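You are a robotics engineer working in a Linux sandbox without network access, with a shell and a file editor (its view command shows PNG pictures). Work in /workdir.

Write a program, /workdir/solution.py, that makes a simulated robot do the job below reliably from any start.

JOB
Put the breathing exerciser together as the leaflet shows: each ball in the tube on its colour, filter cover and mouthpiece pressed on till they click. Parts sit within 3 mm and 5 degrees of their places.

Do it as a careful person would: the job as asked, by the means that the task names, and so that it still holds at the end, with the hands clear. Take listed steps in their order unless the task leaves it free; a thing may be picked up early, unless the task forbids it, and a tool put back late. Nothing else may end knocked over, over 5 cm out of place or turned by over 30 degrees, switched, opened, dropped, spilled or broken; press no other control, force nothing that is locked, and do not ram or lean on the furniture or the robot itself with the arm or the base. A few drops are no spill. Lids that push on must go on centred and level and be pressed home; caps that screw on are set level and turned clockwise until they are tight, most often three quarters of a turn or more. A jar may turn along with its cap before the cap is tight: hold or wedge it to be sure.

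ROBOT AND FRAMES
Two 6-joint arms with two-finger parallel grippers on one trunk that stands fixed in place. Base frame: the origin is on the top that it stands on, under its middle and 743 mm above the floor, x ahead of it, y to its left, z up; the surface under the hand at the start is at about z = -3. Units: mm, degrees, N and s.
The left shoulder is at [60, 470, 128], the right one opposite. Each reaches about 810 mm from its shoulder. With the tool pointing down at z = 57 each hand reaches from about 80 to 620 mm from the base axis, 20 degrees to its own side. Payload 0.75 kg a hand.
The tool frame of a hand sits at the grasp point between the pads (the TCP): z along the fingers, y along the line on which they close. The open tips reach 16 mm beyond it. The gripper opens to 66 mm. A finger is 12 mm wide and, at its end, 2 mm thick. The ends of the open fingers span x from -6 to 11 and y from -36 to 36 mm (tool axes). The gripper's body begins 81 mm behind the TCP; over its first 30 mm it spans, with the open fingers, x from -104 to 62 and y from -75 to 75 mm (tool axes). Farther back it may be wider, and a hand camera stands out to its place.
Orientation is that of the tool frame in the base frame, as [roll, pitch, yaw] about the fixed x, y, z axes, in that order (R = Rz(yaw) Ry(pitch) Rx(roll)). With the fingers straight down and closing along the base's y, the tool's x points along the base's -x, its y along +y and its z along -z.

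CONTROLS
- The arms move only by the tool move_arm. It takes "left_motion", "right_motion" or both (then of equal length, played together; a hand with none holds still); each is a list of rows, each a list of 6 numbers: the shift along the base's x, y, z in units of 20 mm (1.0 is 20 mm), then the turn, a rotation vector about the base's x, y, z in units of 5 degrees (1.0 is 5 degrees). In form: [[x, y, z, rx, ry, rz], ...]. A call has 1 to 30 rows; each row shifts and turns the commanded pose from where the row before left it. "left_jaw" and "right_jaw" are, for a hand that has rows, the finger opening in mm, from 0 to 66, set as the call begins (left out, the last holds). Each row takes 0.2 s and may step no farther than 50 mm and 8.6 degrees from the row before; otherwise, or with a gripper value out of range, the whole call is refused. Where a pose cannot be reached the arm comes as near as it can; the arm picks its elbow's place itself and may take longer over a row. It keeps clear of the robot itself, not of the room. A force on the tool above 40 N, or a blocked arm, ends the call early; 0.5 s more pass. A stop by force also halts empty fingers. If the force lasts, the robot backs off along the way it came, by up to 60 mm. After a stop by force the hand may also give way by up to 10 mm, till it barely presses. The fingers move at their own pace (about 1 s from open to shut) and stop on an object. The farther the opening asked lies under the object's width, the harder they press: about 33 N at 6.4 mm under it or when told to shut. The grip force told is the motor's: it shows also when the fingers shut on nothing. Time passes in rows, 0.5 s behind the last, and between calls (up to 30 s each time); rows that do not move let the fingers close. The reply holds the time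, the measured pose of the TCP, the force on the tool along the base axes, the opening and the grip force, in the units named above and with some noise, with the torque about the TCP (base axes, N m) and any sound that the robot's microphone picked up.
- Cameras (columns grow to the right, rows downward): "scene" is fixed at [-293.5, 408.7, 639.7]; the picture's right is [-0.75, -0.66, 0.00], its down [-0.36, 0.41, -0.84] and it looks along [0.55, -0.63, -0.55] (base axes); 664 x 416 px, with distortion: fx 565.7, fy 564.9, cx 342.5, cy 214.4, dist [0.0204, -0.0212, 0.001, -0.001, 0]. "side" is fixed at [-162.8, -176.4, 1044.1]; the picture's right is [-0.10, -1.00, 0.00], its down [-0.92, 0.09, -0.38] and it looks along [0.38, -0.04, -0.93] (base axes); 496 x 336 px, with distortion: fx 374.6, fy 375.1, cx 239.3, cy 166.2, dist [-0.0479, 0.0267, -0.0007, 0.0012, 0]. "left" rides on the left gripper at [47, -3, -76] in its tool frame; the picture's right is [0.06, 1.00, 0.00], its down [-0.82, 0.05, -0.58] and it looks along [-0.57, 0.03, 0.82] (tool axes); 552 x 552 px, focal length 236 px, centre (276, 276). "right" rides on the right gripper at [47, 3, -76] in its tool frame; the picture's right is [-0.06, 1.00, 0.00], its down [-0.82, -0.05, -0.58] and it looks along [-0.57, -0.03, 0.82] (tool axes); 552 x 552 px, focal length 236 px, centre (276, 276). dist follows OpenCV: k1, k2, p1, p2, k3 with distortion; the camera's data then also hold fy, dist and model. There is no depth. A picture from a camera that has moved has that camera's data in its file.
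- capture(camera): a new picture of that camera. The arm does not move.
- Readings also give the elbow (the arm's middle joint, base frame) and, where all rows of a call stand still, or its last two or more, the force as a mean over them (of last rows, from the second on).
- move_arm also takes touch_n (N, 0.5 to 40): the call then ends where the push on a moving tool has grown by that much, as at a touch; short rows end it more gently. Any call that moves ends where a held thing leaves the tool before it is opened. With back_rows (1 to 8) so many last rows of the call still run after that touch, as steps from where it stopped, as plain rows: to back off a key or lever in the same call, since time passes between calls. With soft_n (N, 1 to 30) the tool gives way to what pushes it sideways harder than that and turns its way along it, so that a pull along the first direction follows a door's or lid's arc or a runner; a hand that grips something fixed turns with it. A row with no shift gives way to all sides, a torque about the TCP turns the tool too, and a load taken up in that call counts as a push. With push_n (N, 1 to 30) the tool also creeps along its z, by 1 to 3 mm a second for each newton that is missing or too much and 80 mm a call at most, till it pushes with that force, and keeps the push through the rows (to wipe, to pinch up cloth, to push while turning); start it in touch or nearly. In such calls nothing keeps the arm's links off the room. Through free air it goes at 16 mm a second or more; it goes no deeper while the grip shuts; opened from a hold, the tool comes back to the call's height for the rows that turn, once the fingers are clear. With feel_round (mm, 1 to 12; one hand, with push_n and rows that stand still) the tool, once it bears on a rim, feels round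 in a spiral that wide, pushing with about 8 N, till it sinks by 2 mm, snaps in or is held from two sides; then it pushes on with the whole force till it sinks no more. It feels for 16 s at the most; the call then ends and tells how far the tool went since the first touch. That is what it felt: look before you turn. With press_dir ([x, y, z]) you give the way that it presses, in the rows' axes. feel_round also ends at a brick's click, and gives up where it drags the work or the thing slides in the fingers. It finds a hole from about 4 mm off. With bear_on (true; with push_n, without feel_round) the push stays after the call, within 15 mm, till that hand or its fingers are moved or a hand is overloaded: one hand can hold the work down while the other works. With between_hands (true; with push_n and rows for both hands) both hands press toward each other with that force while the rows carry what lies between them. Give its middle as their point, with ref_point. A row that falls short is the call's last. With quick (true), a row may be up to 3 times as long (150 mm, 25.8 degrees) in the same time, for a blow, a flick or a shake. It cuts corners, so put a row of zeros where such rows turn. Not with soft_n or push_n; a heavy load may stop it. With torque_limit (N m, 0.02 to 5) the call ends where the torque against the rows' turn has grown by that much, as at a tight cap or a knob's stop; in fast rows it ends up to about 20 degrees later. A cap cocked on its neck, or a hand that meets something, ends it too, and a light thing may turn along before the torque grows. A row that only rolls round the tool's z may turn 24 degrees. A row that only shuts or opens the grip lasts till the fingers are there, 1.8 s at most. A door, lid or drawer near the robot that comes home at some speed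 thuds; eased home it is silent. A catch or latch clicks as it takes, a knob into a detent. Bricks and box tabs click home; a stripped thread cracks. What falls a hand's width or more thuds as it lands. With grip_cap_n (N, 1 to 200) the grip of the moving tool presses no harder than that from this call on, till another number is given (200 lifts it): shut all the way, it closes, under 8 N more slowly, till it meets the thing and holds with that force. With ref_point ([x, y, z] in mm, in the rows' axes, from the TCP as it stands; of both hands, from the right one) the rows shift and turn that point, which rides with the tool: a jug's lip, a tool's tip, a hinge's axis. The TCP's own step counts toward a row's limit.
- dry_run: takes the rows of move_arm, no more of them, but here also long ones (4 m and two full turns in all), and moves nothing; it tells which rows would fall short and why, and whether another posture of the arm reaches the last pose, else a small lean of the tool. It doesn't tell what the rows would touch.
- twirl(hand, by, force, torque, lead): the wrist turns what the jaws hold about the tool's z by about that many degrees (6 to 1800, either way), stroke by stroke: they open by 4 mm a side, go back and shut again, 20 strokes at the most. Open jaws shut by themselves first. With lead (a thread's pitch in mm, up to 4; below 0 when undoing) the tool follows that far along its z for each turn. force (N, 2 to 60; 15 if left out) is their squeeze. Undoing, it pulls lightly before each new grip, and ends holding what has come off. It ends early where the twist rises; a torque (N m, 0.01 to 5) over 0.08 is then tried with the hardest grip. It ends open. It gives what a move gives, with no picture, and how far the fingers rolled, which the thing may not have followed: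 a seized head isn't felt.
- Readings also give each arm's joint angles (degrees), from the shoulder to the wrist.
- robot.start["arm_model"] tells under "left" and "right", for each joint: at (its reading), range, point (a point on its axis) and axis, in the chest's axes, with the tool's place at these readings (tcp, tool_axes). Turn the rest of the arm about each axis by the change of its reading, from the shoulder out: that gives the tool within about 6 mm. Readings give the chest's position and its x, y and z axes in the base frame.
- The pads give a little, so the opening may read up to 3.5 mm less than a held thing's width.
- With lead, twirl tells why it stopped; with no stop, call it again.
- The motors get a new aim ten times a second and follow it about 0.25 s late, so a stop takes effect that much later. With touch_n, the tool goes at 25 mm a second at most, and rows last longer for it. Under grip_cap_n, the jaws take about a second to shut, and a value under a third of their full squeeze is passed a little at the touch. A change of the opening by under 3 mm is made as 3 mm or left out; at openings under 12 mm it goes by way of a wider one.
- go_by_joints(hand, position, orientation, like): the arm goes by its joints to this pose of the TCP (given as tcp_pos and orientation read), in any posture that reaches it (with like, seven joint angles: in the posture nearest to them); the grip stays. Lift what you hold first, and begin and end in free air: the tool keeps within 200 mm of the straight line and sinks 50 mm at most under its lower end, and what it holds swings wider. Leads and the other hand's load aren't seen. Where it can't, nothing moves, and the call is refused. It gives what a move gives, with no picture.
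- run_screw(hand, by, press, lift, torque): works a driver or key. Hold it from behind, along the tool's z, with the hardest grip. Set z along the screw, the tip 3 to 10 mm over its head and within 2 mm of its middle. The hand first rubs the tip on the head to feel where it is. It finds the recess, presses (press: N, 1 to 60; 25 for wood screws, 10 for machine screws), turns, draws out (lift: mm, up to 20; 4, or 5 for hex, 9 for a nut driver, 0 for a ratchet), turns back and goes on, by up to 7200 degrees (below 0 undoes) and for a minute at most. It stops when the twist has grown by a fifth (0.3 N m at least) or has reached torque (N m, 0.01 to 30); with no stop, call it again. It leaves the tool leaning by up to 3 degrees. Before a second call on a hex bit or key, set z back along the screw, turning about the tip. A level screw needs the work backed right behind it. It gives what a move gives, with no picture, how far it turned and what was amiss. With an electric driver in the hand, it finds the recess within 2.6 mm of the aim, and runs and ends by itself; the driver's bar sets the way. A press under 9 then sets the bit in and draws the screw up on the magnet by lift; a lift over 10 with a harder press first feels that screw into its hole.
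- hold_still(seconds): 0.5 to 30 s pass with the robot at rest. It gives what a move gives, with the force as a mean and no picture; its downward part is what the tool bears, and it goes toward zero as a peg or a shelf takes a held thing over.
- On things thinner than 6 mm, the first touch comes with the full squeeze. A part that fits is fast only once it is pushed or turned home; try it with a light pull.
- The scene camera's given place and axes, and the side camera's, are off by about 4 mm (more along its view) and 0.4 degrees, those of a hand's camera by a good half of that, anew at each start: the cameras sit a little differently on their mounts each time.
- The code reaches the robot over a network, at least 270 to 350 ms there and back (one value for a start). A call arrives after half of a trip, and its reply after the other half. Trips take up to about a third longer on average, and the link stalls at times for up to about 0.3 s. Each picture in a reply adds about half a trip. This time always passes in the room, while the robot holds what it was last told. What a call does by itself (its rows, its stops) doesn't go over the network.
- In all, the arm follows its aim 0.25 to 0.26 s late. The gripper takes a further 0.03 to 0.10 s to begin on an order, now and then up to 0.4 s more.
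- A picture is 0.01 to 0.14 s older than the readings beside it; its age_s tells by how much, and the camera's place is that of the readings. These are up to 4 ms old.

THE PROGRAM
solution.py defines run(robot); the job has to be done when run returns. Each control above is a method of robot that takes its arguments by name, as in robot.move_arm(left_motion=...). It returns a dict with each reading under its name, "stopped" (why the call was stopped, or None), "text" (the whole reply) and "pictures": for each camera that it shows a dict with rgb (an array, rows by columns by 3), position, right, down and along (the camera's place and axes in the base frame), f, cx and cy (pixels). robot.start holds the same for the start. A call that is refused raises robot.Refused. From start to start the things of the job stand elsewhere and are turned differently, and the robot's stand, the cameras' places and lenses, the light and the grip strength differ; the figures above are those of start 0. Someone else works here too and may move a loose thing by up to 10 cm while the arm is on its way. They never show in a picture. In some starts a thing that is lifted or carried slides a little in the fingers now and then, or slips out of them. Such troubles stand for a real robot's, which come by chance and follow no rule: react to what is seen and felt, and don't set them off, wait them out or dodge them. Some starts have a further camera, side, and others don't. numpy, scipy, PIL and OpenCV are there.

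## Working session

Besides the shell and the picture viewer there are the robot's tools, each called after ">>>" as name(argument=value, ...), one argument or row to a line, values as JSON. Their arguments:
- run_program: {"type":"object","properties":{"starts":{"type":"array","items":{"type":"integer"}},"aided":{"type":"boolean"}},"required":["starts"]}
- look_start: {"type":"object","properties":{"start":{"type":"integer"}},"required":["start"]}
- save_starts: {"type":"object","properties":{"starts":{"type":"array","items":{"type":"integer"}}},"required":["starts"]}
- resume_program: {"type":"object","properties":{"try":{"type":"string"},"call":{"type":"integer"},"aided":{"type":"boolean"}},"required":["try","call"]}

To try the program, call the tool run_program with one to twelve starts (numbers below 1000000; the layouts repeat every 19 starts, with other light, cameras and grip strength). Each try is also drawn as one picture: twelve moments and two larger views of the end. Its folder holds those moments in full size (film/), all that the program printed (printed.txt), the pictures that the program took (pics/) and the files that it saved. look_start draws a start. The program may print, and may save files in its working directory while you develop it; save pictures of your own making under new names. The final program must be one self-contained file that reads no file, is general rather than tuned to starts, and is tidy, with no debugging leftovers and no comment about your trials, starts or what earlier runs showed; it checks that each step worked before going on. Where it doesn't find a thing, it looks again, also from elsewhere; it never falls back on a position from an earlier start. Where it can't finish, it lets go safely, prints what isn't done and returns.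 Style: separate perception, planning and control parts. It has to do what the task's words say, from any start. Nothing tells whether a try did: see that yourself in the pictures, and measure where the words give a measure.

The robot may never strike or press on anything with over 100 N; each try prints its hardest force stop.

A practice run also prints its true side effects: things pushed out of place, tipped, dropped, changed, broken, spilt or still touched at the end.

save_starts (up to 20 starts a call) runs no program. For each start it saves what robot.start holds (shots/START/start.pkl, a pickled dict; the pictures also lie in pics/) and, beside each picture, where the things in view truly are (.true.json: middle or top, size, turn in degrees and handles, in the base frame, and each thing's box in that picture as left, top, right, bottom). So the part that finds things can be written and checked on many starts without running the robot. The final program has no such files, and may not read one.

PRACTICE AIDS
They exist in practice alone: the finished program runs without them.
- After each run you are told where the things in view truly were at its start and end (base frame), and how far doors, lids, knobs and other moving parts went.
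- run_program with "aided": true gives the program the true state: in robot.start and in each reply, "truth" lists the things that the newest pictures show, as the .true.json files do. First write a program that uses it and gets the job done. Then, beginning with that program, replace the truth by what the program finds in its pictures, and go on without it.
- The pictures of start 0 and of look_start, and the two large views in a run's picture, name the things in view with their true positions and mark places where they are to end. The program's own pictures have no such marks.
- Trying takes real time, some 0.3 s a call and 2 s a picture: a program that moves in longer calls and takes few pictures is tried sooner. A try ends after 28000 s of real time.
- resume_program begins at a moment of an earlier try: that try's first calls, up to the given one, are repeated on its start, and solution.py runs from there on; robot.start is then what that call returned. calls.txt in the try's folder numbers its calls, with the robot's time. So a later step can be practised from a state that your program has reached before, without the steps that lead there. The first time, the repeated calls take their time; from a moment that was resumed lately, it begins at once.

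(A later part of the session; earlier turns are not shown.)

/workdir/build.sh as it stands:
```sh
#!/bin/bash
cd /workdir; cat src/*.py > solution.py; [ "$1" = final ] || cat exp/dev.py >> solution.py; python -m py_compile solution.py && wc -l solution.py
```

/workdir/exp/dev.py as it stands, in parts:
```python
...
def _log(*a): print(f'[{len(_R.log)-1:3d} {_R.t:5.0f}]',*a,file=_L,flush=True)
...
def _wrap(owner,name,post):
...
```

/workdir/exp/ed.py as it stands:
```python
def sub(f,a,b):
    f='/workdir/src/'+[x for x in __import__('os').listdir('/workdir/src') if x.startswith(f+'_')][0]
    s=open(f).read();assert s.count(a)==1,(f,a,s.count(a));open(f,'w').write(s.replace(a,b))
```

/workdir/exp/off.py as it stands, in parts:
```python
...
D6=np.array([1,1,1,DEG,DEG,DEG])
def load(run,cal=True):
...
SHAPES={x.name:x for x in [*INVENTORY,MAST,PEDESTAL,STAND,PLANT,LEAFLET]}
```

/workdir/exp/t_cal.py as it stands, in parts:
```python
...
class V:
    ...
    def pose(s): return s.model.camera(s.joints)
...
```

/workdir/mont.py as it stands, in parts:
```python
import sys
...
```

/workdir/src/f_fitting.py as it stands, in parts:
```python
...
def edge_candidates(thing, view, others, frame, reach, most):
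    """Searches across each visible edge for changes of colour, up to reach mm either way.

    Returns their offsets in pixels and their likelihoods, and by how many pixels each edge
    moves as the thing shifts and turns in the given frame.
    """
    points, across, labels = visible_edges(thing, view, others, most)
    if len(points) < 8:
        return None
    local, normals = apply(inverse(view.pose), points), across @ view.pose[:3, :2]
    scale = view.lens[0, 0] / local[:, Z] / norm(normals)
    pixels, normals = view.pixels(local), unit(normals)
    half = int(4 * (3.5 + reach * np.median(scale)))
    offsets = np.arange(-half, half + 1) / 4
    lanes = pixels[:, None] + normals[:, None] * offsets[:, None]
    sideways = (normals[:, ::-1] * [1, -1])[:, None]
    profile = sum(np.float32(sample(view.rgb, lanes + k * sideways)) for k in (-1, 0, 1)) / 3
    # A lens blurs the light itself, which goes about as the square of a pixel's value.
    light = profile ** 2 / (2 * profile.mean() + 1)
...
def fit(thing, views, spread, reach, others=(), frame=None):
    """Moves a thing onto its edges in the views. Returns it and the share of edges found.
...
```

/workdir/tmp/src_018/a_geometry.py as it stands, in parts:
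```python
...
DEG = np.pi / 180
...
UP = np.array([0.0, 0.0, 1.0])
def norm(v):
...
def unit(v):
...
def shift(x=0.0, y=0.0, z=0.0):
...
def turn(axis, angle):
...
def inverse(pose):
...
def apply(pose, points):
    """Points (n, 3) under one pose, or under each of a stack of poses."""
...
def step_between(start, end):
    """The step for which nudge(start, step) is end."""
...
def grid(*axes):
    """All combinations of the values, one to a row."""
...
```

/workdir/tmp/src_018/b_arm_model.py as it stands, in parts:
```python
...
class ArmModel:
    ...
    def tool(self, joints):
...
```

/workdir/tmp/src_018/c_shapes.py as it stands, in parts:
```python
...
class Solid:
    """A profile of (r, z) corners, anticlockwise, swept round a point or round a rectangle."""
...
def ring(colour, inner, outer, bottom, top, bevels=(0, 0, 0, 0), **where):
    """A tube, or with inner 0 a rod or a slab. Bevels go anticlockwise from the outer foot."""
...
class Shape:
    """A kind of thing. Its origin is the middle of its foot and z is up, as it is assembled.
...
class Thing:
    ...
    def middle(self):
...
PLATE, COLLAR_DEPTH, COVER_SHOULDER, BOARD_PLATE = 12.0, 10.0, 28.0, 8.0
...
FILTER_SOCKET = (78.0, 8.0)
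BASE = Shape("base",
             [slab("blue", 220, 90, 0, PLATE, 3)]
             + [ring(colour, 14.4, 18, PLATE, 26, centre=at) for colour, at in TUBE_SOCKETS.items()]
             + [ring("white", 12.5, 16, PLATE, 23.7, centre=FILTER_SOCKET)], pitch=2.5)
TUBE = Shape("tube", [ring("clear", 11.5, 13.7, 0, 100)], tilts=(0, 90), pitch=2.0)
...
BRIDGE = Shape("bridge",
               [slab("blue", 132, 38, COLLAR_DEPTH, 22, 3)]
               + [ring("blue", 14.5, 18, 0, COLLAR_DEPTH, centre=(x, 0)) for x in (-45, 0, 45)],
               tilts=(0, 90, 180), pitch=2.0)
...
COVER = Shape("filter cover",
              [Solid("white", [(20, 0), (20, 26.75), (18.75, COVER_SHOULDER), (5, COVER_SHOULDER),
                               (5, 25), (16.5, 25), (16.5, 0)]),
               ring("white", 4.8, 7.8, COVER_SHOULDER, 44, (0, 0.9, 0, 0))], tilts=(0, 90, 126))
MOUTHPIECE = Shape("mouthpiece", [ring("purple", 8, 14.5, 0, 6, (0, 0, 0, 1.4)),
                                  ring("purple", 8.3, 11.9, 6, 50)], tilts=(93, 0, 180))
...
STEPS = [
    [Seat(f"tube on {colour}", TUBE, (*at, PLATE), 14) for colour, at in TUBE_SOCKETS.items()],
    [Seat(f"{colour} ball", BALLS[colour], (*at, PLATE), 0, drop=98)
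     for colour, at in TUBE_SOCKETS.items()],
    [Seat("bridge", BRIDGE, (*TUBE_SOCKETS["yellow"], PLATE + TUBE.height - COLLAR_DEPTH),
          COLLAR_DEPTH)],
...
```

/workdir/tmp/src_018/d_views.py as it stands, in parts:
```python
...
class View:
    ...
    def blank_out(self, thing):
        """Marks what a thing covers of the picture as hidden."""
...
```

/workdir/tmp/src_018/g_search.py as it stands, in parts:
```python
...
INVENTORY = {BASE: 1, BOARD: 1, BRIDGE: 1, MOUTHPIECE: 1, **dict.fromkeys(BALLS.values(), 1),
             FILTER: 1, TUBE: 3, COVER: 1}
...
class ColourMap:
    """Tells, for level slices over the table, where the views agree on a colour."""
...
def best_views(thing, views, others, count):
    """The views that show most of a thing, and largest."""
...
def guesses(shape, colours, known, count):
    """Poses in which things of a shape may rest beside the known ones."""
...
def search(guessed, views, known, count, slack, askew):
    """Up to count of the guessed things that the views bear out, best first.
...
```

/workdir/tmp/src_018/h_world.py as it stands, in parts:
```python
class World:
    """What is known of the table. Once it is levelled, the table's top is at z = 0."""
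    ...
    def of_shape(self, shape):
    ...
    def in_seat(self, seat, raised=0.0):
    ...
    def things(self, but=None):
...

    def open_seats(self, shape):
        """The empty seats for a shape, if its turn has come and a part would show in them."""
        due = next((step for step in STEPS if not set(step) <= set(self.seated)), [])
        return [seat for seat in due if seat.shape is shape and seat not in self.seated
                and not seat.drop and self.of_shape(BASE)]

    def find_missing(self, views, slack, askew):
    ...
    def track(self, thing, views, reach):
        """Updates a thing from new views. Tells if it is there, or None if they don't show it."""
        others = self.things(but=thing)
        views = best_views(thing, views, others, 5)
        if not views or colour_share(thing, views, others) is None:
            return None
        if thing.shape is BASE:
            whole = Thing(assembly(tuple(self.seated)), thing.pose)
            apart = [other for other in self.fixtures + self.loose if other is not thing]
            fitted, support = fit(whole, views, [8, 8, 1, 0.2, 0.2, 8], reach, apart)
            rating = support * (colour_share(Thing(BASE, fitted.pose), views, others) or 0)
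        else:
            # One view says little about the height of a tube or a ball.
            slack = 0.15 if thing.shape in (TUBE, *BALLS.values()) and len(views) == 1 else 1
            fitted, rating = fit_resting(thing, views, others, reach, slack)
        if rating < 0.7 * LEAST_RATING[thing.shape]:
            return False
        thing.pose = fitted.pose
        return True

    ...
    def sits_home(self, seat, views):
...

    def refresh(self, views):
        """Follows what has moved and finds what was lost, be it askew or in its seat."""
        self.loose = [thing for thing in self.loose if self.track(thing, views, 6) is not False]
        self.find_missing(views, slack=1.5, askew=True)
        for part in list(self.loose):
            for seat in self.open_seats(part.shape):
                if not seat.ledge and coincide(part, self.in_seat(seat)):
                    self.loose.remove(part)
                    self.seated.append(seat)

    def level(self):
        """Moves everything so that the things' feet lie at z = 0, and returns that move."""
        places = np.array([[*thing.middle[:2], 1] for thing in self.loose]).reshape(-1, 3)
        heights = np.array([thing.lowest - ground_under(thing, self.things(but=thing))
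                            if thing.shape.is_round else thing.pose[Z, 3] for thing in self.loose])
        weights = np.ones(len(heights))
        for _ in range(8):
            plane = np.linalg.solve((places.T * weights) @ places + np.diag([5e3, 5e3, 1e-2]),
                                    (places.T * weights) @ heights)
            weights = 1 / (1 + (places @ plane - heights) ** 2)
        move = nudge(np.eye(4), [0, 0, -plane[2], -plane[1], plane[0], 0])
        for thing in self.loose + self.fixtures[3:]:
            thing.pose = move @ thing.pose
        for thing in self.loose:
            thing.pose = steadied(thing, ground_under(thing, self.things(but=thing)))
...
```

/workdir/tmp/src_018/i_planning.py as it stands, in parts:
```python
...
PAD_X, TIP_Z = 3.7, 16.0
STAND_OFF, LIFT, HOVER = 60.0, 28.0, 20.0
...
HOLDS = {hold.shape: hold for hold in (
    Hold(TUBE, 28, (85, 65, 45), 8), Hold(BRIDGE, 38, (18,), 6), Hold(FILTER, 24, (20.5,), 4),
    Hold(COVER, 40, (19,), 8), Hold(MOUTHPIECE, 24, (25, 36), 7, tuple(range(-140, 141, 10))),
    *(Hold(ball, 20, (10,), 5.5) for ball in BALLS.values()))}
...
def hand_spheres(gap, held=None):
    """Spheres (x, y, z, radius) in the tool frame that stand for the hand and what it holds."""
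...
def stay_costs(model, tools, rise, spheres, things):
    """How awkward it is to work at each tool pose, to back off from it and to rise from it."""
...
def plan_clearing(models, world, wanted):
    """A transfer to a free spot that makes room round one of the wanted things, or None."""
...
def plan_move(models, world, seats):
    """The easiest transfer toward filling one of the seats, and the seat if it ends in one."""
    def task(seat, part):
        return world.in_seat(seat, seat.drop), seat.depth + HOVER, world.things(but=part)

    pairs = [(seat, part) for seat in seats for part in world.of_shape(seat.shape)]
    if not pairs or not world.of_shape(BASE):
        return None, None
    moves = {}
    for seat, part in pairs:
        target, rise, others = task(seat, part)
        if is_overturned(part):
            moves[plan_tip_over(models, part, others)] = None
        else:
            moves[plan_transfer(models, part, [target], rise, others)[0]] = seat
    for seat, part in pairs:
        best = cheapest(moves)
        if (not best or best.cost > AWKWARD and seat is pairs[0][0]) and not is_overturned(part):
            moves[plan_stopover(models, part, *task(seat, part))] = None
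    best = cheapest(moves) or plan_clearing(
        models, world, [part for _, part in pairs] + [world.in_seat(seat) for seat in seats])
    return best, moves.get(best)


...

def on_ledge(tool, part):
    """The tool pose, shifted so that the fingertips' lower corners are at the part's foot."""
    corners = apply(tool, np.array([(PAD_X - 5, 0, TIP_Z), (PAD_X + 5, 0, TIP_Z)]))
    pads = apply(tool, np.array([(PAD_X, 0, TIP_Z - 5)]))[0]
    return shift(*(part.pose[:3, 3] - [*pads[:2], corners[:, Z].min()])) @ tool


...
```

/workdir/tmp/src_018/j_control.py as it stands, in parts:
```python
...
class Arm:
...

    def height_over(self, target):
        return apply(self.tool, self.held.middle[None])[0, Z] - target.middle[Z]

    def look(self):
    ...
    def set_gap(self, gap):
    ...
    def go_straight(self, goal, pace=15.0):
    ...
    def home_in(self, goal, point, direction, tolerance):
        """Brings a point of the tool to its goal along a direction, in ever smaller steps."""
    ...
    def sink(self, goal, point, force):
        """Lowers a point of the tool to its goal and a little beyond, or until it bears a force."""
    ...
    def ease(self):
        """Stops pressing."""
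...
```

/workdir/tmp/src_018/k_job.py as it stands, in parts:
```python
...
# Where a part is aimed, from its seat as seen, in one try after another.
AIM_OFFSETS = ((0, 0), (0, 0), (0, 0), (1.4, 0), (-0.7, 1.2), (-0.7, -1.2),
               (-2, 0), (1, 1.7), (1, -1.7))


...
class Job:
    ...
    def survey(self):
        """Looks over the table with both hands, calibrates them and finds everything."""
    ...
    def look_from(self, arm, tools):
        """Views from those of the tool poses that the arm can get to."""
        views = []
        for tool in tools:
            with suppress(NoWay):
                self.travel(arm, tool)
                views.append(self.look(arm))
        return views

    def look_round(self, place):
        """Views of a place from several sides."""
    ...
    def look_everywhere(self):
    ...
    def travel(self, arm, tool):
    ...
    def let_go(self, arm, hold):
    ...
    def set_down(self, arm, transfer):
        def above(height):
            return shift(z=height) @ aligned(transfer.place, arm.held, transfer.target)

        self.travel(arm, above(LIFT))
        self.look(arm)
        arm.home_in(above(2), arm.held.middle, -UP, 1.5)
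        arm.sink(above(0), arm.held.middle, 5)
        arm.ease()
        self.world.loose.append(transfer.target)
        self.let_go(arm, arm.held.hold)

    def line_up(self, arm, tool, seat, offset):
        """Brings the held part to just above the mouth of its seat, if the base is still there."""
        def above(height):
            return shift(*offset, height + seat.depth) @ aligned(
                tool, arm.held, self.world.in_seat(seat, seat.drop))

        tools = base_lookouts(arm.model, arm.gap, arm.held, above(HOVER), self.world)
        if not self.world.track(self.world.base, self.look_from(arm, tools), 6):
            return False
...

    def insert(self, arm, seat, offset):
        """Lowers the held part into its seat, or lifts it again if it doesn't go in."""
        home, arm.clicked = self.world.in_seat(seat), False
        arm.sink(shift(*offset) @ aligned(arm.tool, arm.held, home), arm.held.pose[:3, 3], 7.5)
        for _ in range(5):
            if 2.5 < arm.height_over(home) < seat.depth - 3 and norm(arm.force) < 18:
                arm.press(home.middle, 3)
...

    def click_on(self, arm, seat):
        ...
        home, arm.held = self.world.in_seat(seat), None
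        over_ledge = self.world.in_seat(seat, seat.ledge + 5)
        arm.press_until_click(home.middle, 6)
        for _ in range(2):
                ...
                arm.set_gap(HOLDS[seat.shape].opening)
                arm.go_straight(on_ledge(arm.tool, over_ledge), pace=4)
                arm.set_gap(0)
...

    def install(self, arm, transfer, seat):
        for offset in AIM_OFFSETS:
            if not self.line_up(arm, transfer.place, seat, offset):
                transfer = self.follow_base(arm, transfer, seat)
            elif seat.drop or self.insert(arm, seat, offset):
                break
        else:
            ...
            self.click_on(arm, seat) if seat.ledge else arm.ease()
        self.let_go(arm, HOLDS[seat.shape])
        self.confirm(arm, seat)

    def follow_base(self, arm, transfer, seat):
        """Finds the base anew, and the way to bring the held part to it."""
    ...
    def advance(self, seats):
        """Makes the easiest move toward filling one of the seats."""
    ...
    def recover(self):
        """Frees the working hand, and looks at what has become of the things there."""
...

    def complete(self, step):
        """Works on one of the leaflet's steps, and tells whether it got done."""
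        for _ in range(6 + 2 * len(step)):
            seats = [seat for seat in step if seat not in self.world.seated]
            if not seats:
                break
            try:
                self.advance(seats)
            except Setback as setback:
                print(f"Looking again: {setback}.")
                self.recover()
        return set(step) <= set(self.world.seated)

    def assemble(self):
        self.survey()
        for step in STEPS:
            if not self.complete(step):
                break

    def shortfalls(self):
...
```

```bash
cd /workdir; cat tmp/o.txt tmp/n.txt | cut -c1-200
```

```text
old 018_start1900 missed [] phantom [] rms [0.33 0.46 0.29]
old 018_start1901 missed [] phantom [] rms [0.44 1.44 0.38]
old 018_start1902 missed [] phantom [] rms [0.45 0.54 0.45]
old 018_start1903 missed [] phantom [] rms [0.54 0.55 0.57]
old 018_start1904 missed [] phantom [] rms [0.58 0.59 0.47]
old 018_start1905 missed [] phantom [] rms [0.24 0.26 0.48]
old 018_start1906 missed [] phantom [] rms [0.34 0.62 0.42]
old 018_start1907 missed [] phantom [] rms [0.24 0.33 0.34]
old 018_start1908 missed [] phantom ['filter'] rms [0.36 0.77 0.5 ]
old 018_start1909 missed [] phantom [] rms [0.34 0.28 0.32]
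old 018_start1910 missed [] phantom ['bridge'] rms [0.45 1.01 0.43]
old 018_start1911 missed [] phantom [] rms [0.48 0.34 0.29]
old base true [0.44 0.45 0.48] 0.57 false [0.28 0.25 0.24]
old bridge true [0.72 0.83 0.84] 0.87 false [0.46 0.41 0.4 ]
old drying board true [0.58 0.63 0.63] 0.65 false [0.09 0.09 0.07]
old filter true [0.61 0.64 0.82] 0.88 false [0.72 0.68 0.5 ]
old filter cover true [0.55 0.57 0.59] 0.64 false [0.3  0.27 0.27]
old green ball true [0.75 0.77 0.8 ] 0.91 false [0.11 0.08]
old mouthpiece true [0.62 0.64 0.74] 0.76 false [0.19 0.18 0.01]
old red ball true [0.56 0.6  0.68] 0.84 false []
old tube true [0.49 0.55 0.56] 0.64 false [0.37 0.37 0.36]
old yellow ball true [0.56 0.62 0.68] 0.75 false []
new 018_start1900 missed [] phantom [] rms [0.3  0.37 0.27]
new 018_start1901 missed [] phantom ['base'] rms [0.43 1.46 0.42]
new 018_start1902 missed [] phantom [] rms [0.52 0.53 0.56]
new 018_start1903 missed [] phantom [] rms [0.32 0.51 0.56]
new 018_start1904 missed [] phantom [] rms [0.35 0.32 0.29]
new 018_start1905 missed [] phantom [] rms [0.27 0.3  0.26]
new 018_start1906 missed [] phantom [] rms [0.3  0.54 0.4 ]
new 018_start1907 missed [] phantom ['base'] rms [0.26 0.27 0.35]
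new 018_start1908 missed [] phantom [] rms [0.38 0.73 0.35]
new 018_start1909 missed [] phantom [] rms [0.33 0.29 0.31]
new 018_start1910 missed [] phantom ['base', 'bridge'] rms [0.5  0.98 0.43]
new 018_start1911 missed [] phantom ['base'] rms [0.37 0.33 0.26]
new base true [0.48 0.51 0.55] 0.6 false [0.41 0.4  0.36]
new bridge true [0.68 0.79 0.79] 0.83 false [0.48 0.42 0.42]
new drying board true [0.57 0.59 0.61] 0.63 false [0.11 0.11 0.11]
new filter true [0.67 0.72 0.89] 0.91 false [0.46 0.45 0.45]
new filter cover true [0.56 0.57 0.61] 0.64 false [0.32 0.31 0.29]
new green ball true [0.93 0.94 0.94] 0.98 false [0.07]
new mouthpiece true [0.66 0.71 0.75] 0.77 false [0.2  0.1  0.04]
new red ball true [0.85 0.88 0.92] 0.96 false []
new tube true [0.57 0.6  0.61] 0.7 false [0.48 0.47 0.45]
new yellow ball true [0.64 0.67 0.67] 0.82 false [0.06 0.06 0.05]
```

```bash
cd /workdir; python - <<'E'
import pickle,numpy as np
O=pickle.load(open('tmp/r_new.pkl','rb'))
for n in ('base','tube','bridge'):
    F=sorted([o for o in O if o[2]==n and not o[1]],key=lambda o:-o[3]);seen=set()
    for o in F:
        if o[0] not in seen and len(seen)<5: seen.add(o[0]);print(n,o[0],f'{o[3]:.2f} c{o[4]:.2f} n{o[5]}',o[6].round())
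E
cat > exp/t_sp4.py <<'E'
exec(open('/workdir/exp/off.py').read())
def trial(tag):
  D,B=pickle.load(open('/workdir/tmp/sp.pkl','rb'));R={'flip':[],'norm':[]}
  for run,v,held,base,E in D:
    M=Thing(MOUTHPIECE,held['p1'])
    for _ in range(2): M,sm=fit(M,[v],held['spread'],4,[],held['frame'])
    v.blank_out(M);C=Thing(COVER,base['p1']@shift(*FILTER_SOCKET,PLATE));A=v.model.tool(v.joints);H=inverse(A)@M.pose
    need=np.mean([Thing(MOUTHPIECE,T@H).middle-C.middle-d for T,d in E],0);C1,s=fit(C,[v],[2,2,1,.5,.5,1],2.5)
    ax=np.array([unit(np.cross(A[:3,1],UP)),A[:3,1]]);ax[0]*=np.sign(ax[0]@A[:3,2])
    k='flip' if H[0,3]>3 else 'norm'
    R[k].append(np.r_[ax@(need-C1.middle+C.middle),C1.middle[2]-C.middle[2],s,sm])
  for k,x in R.items(): print(tag,'  ',k,len(x),np.mean(x,0).round(3),np.std(x,0))
np.set_printoptions(precision=3)
for r,sp,top in((20,7.8,44),(20.15,7.8,44),(20,8,44),(20.15,8,44),(19.85,7.8,44)):
    COVER = Shape("filter cover",
              [Solid("white", [(r, 0), (r, 26.75), (r-1.25, COVER_SHOULDER), (5, COVER_SHOULDER),
                               (5, 25), (16.5, 25), (16.5, 0)]),
               ring("white", 4.8, sp, COVER_SHOULDER, top, (0, 0.9, 0, 0))], tilts=(0, 90, 126))
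    trial((r,sp,top))
E
python exp/t_sp4.py
```

```text
base 018_start1910 0.41 c0.85 n5 [284. -94.  26.]
base 018_start1911 0.36 c0.87 n5 [277. -33.  25.]
base 018_start1907 0.35 c0.83 n5 [217. -41.  25.]
base 018_start1901 0.34 c0.83 n5 [252. -60.  25.]
base 018_start1903 0.27 c0.86 n5 [ 231. -155.   24.]
tube 018_start1906 0.48 c1.00 n3 [ -40. -350.   17.]
tube 018_start1901 0.45 c0.81 n4 [ 492. -685.   59.]
tube 018_start1903 0.36 c1.00 n5 [ 165. -406.   60.]
tube 018_start1910 0.34 c1.00 n5 [131. 572.  13.]
tube 018_start1909 0.31 c0.98 n5 [161. 562.  52.]
bridge 018_start1910 0.48 c0.86 n5 [ 258. -147.   21.]
bridge 018_start1908 0.42 c0.85 n5 [216.  -2.  31.]
bridge 018_start1903 0.42 c0.87 n5 [ 249. -205.   22.]
bridge 018_start1904 0.34 c0.85 n5 [ 355. -107.   21.]
bridge 018_start1907 0.29 c0.78 n5 [178. -17.  23.]
(20, 7.8, 44)    flip 24 [0.917 0.162 0.261 0.796 0.903] [0.508 0.445 0.389 0.035 0.056]
(20, 7.8, 44)    norm 20 [-0.349  0.173  0.025  0.85   0.766] [0.387 0.376 0.14  0.057 0.107]
(20.15, 7.8, 44)    flip 24 [0.409 0.176 0.006 0.778 0.903] [0.506 0.443 0.416 0.035 0.056]
(20.15, 7.8, 44)    norm 20 [-0.549  0.165 -0.138  0.845  0.766] [0.385 0.374 0.165 0.059 0.107]
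(20, 8, 44)    flip 24 [0.809 0.17  0.237 0.797 0.903] [0.493 0.447 0.391 0.04  0.056]
(20, 8, 44)    norm 20 [-0.349  0.173  0.025  0.85   0.766] [0.387 0.376 0.14  0.057 0.107]
(20.15, 8, 44)    flip 24 [ 0.294  0.181 -0.012  0.785  0.903] [0.486 0.446 0.408 0.04  0.056]
(20.15, 8, 44)    norm 20 [-0.549  0.165 -0.138  0.845  0.766] [0.385 0.374 0.165 0.059 0.107]
(19.85, 7.8, 44)    flip 24 [1.432 0.151 0.511 0.807 0.903] [0.519 0.448 0.426 0.036 0.056]
(19.85, 7.8, 44)    norm 20 [-0.154  0.182  0.213  0.85   0.766] [0.386 0.389 0.147 0.055 0.107]
```

```bash
cd /workdir; python - <<'E'
exec(open('exp/ed.py').read())
sub('c','''              [Solid("white", [(20, 0), (20, 26.75), (18.75, COVER_SHOULDER), (5, COVER_SHOULDER),
                               (5, 25), (16.5, 25), (16.5, 0)]),
               ring("white", 4.8, 7.8,''','''              [Solid("white", [(20.1, 0), (20.1, 26.7), (18.8, COVER_SHOULDER), (5, COVER_SHOULDER),
                               (5, 25), (16.5, 25), (16.5, 0)]),
               ring("white", 4.8, 7.9,''')

# world
sub('h','''    def open_seats(self, shape):
        """The empty seats for a shape, if its turn has come and a part would show in them."""
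        due = next((step for step in STEPS if not set(step) <= set(self.seated)), [])
        return [seat for seat in due if seat.shape is shape and seat not in self.seated
                and not seat.drop and self.of_shape(BASE)]
''','''    def due_seats(self):
        """The empty seats of the first step that isn't finished."""
        empty = ([seat for seat in step if seat not in self.seated] for step in STEPS)
        return next(filter(None, empty), [])

    def open_seats(self, shape):
        """The empty seats for a shape, if its turn has come and a part would show in them."""
        return [seat for seat in self.due_seats()
                if seat.shape is shape and not seat.drop and self.of_shape(BASE)]
''')
sub('h','''    def refresh(self, views):
''','''    def unseen_seats(self, views):
        """The filled seats whose parts aren't fast and ought to show in the views, but don't."""
        return [seat for seat in self.seated if seat.shape in (TUBE, BRIDGE)
                and self.of_shape(BASE) and not self.sits_home(seat, views)]

    def spigot_offset(self, seat, view):
        """How far beside the mouthpiece's seat a close view shows the cover that it goes on."""
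        cover = Thing(COVER, self.in_seat(seat, -COVER_SHOULDER).pose)
        seen, support = fit(cover, [view], [2, 2, 1, 0.5, 0.5, 1], 2.5)
        return (seen.middle - cover.middle)[:2] * (support > 0.5)

    def refresh(self, views):
''')
sub('h','''                    self.seated.append(seat)

    def level''','''                    self.seated.append(seat)
        for seat in self.unseen_seats(views):
            if seat in self.seated:
                self.find_stray(seat, views)

    def find_stray(self, seat, views):
        """Empties a seat whose part shows elsewhere. Its ball and the bridge come undone too."""
        guessed = guesses(seat.shape, ColourMap(views), self.things(), 1)
        for stray in search(guessed, views, self.things(), 1, 1.5, askew=True):
            undone = [other for other in self.seated
                      if other.place == seat.place or other.shape is BRIDGE]
            self.seated = [other for other in self.seated if other not in undone]
            self.loose += [stray] + [self.in_seat(other) for other in undone
                                     if other.place != seat.place]

    def level''')

# planning
sub('i','''    moves = {}
    for seat, part in pairs:
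        target, rise''','''    overhead = [part for part in world.of_shape(BRIDGE) if part.lowest > TUBE.height / 2]
    if overhead and seats[0].shape is not BRIDGE:
        return plan_clearing(models, world, overhead), None
    moves = {}
    for seat, part in pairs:
        target, rise''')
sub('i','''def on_ledge(tool, part):
    """The tool pose, shifted so that the fingertips' lower corners are at the part's foot."""
    corners = apply(tool, np.array([(PAD_X - 5, 0, TIP_Z), (PAD_X + 5, 0, TIP_Z)]))
    pads = apply(tool, np.array([(PAD_X, 0, TIP_Z - 5)]))[0]
    return shift(*(part.pose[:3, 3] - [*pads[:2], corners[:, Z].min()])) @ tool
''','''def tips_at(tool, spot):
    """The tool pose, shifted so that the fingertips' lower corners are at a spot."""
    corners = apply(tool, np.array([(PAD_X - 5, 0, TIP_Z), (PAD_X + 5, 0, TIP_Z)]))
    pads = apply(tool, np.array([(PAD_X, 0, TIP_Z - 5)]))[0]
    return shift(*(spot - [*pads[:2], corners[:, Z].min()])) @ tool


def tamping_pose(model, tool, spot, things):
    """The tool pose, pitched as suits best, with the shut fingertips at a spot; or None."""
    tools = np.array([tips_at(tool @ turn(Y, pitch * DEG), spot) for pitch in range(-40, 41, 10)])
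    costs = stay_costs(model, shift(z=4) @ tools, HOVER, hand_spheres(0), things)
    return tools[costs.argmin()] if np.isfinite(costs.min()) else None
''')

# control
sub('j','''    def height_over(self, target):
        return apply(self.tool, self.held.middle[None])[0, Z] - target.middle[Z]
''','''    def height_over(self, target):
        return Thing(self.held.shape, self.tool @ self.held.pose).lowest - target.lowest
''')

# job
sub('k','''AIM_OFFSETS = ((0, 0), (0, 0), (0, 0), (1.4, 0), (-0.7, 1.2), (-0.7, -1.2),
               (-2, 0), (1, 1.7), (1, -1.7))
''','''AIM_OFFSETS = np.array([(0, 0), (0, 0), (1, 0), (-0.5, 0.9), (-0.5, -0.9), (-1.3, 0), (0.6, 1.1),
                        (0.6, -1.1), (2, 0), (-1, 1.7), (-1, -1.7)])
# How many moves, the failed ones included, are spent on the job at most.
PATIENCE = 45
''')
sub('k','''        """Brings the held part to just above the mouth of its seat, if the base is still there."""
        def above''','''        """Brings the held part to just above the mouth of its seat.

        Returns how far beside the seat it is aimed, or None if the base is no longer there.
        """
        def above''')
sub('k','''6):
            return False
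        if norm(arm.tool''','''6):
            return None
        if norm(arm.tool''')
sub('k','''        self.look(arm)
        arm.home_in(above(1.5), arm.held.pose[:3, 3], -UP, 1.5 if seat.drop else 0.6)
        return True
''','''        view = self.look(arm)
        if seat.shape is MOUTHPIECE:
            offset = offset + self.world.spigot_offset(seat, view)
        arm.home_in(above(1.5), arm.held.pose[:3, 3], -UP, 1.5 if seat.drop else 0.6)
        return offset
''')
sub('k','''        """Lowers the held part into its seat, or lifts it again if it doesn't go in."""
''','''        """Lowers the held part into its seat, or lifts it again if it doesn't go in.

        A part that gets pressed home afterwards need only have entered.
        """
''')
sub('k','''        arm.ease()
        self.look(arm)
        short = arm.height_over(home)
        if arm.clicked or short < (8 if seat.ledge else 3):
            return True
''','''        deepest = arm.height_over(home)
        arm.ease()
        risen = max(arm.height_over(home) - deepest, 0)
        self.look(arm)
        short = arm.height_over(home)
        if arm.clicked or short - risen < (8 if seat.ledge else 6 if seat.shape is BRIDGE else 3):
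            return True
''')
sub('k','''        over_ledge = self.world.in_seat(seat, seat.ledge + 5)
''','''        over_ledge = self.world.in_seat(seat, seat.ledge + 5).pose[:3, 3]
''')
sub('k','on_ledge(arm.tool, over_ledge)','tips_at(arm.tool, over_ledge)')
sub('k','''    def install(self, arm, transfer, seat):
        for offset in AIM_OFFSETS:
            if not self.line_up(arm, transfer.place, seat, offset):
                transfer = self.follow_base(arm, transfer, seat)
            elif seat.drop or self.insert(arm, seat, offset):
''','''    def tamp(self, arm, bridge):
        """Presses the bridge down over both outer tubes, with the shut fingertips."""
        start = arm.tool
        arm.set_gap(0)
        for spot in apply(bridge.pose, grid((-45, 45), [0], [BRIDGE.height])):
            tool = tamping_pose(arm.model, start, spot, self.world.things())
            if tool is not None:
                self.travel(arm, shift(z=HOVER) @ tool)
                arm.go_straight(shift(z=HOVER / 2) @ tool, pace=4)
                arm.sink(tool, (PAD_X, 0, TIP_Z), 9)
                arm.ease()
                arm.go_straight(shift(z=HOVER) @ tool, pace=6)
        self.travel(arm, start)
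        arm.set_gap(66)

    def install(self, arm, transfer, seat):
        for offset in AIM_OFFSETS:
            aim = self.line_up(arm, transfer.place, seat, offset)
            if aim is None:
                transfer = self.follow_base(arm, transfer, seat)
            elif seat.drop or self.insert(arm, seat, aim):
''')
sub('k','''        self.let_go(arm, HOLDS[seat.shape])
        self.confirm''','''        self.let_go(arm, HOLDS[seat.shape])
        if seat.shape is BRIDGE:
            self.tamp(arm, self.world.in_seat(seat))
        self.confirm''')
sub('k','''    def complete(self, step):
        """Works on one of the leaflet's steps, and tells whether it got done."""
        for _ in range(6 + 2 * len(step)):
            seats = [seat for seat in step if seat not in self.world.seated]
            if not seats:
                break
            try:
                self.advance(seats)
            except Setback as setback:
                print(f"Looking again: {setback}.")
                self.recover()
        return set(step) <= set(self.world.seated)

    def assemble(self):
        self.survey()
        for step in STEPS:
            if not self.complete(step):
                break
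''','''    def inspect(self):
        """Looks the exerciser over from several sides, and tells whether it is still whole."""
        world = self.world
        for base in world.of_shape(BASE):
            views = self.look_round(base.middle)
            if not world.track(base, views, 10) or world.unseen_seats(views):
                world.refresh(views + self.look_everywhere())
        return not world.due_seats()

    def assemble(self):
        self.survey()
        for _ in range(PATIENCE):
            try:
                if seats := self.world.due_seats():
                    self.advance(seats)
                elif self.inspect():
                    return
            except Setback as setback:
                print(f"Looking again: {setback}.")
                self.recover()
''')
E
cat >> exp/dev.py <<'E'
_wrap(World,'unseen_seats',lambda r,t,n,w,v:_log('  UNSEEN',[x.name for x in r],f'{t:.1f}s'))
_wrap(World,'find_stray',lambda r,t,n,w,s,v:_log('  STRAY',s.name,s not in w.seated,f'{t:.1f}s'))
_wrap(World,'spigot_offset',lambda r,t,n,*a:_log('  SPIGOT',r))
_wrap(Job,'tamp',lambda r,t,n,*a:_log('  TAMPED',n))
def _seen(r,t,n,w,seat,v):
    if r is not None: _log('  SEEN',seat.name,step_between(w.in_seat(seat).pose,r.pose)/_D6)
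_wrap(World,'seen_at',_seen)
E
awk 'length>100' src/*.py; ./build.sh; python -c "import solution"
```

```text
2339 solution.py
```

```bash
cd /workdir; cat > exp/t_aud.py <<'E'
exec(open('/workdir/exp/off.py').read())
views,models,tr,notes=load('018_start1905')
def world_at(i):
    n=[n for n in notes if n['shape']=='exerciser' and n['views'][0]<=i][-1]
    w=World();w.fixtures=[];S={s.name:s for st in STEPS for s in st}
    for nm,p in n['others']: (w.loose if SHAPES[nm] in INVENTORY else w.fixtures).append(Thing(SHAPES[nm],p))
    w.loose.append(Thing(BASE,n['p1']));w.seated=[S[x] for x in n['seated']];return w
for a,b in ((294,303),(308,316)):
    w=world_at(a);V=[v for v in views if a<=v.index<=b];t=time.time()
    print(len(V),[s.name for s in w.unseen_seats(V)],time.time()-t)
    for s in w.seated[:3]:
        home=w.in_seat(s);others=[o for o in w.things() if norm(o.middle-home.middle)>12]
        x,sup=fit(home,best_views(home,V,others,4),[2,2,4,3,3,1],5,others);print(s.name,sup,step_between(home.pose,x.pose)/D6)
    w.refresh(V);print([s.name for s in w.seated],[(x.shape.name,x.middle) for x in w.loose],time.time()-t)
    print([(t['name'],t['centre']) for t in V[-1].truth if 'tube' in t['name'] or 'ball' in t['name']])
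E
python exp/t_aud.py
```

```text
5 ['tube on red'] 0.7433643341064453
tube on red 0.15028347475984438 [-1.23  0.04  0.42 -0.68  1.33  0.01]
tube on green 0.5953177334049683 [ 0.11  0.73 -0.71  0.05  0.13 -0.02]
tube on yellow 0.6100971075718906 [ 0.06 -0.45 -1.82 -0.72  0.29 -0.26]
['tube on green', 'tube on yellow', 'yellow ball', 'green ball'] [('drying board', array([431.15, 341.67,  10.35])), ('mouthpiece', array([ 176.6 , -257.81,   13.61])), ('filter', array([427.19,   4.1 ,  11.53])), ('filter cover', array([ 375.37, -124.82,   22.25])), ('base', array([240.19,  80.85,  12.71])), ('bridge', array([ 269.83, -197.69,    8.9 ])), ('tube', array([317.48, -86.91,  13.84]))] 9.523293495178223
[('clear tube', [317.0, -89.0, 10.0]), ('red ball', [299.0, 121.0, 18.0]), ('clear tube', [234.0, 63.0, 58.0]), ('yellow ball', [269.0, 92.0, 18.0]), ('clear tube', [269.0, 91.0, 58.0]), ('green ball', [233.0, 63.0, 18.0])]
4 ['tube on red'] 0.5672686100006104
tube on red 0.19461149477725845 [-2.89 -0.86 -4.44 -1.66  3.17 -0.  ]
tube on green 0.6309694684131197 [-0.19 -1.75  0.73 -0.61  0.12  0.02]
tube on yellow 0.7349043804742975 [ 0.01  1.5  -0.67  0.73  0.03 -0.09]
['tube on green', 'tube on yellow', 'yellow ball', 'green ball'] [('drying board', array([430.36, 340.47,  11.22])), ('mouthpiece', array([ 176.76, -258.02,   14.11])), ('filter', array([427.11,   4.  ,  11.91])), ('filter cover', array([ 374.99, -125.36,   22.06])), ('base', array([240.08,  81.24,  12.83])), ('bridge', array([ 187.51, -153.01,   11.08])), ('tube', array([317.09, -87.7 ,  14.59]))] 8.278254985809326
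[('clear tube', [317.0, -89.0, 10.0]), ('red ball', [299.0, 121.0, 18.0]), ('clear tube', [234.0, 63.0, 58.0]), ('yellow ball', [269.0, 92.0, 18.0]), ('clear tube', [269.0, 91.0, 58.0]), ('green ball', [233.0, 63.0, 18.0])]
```

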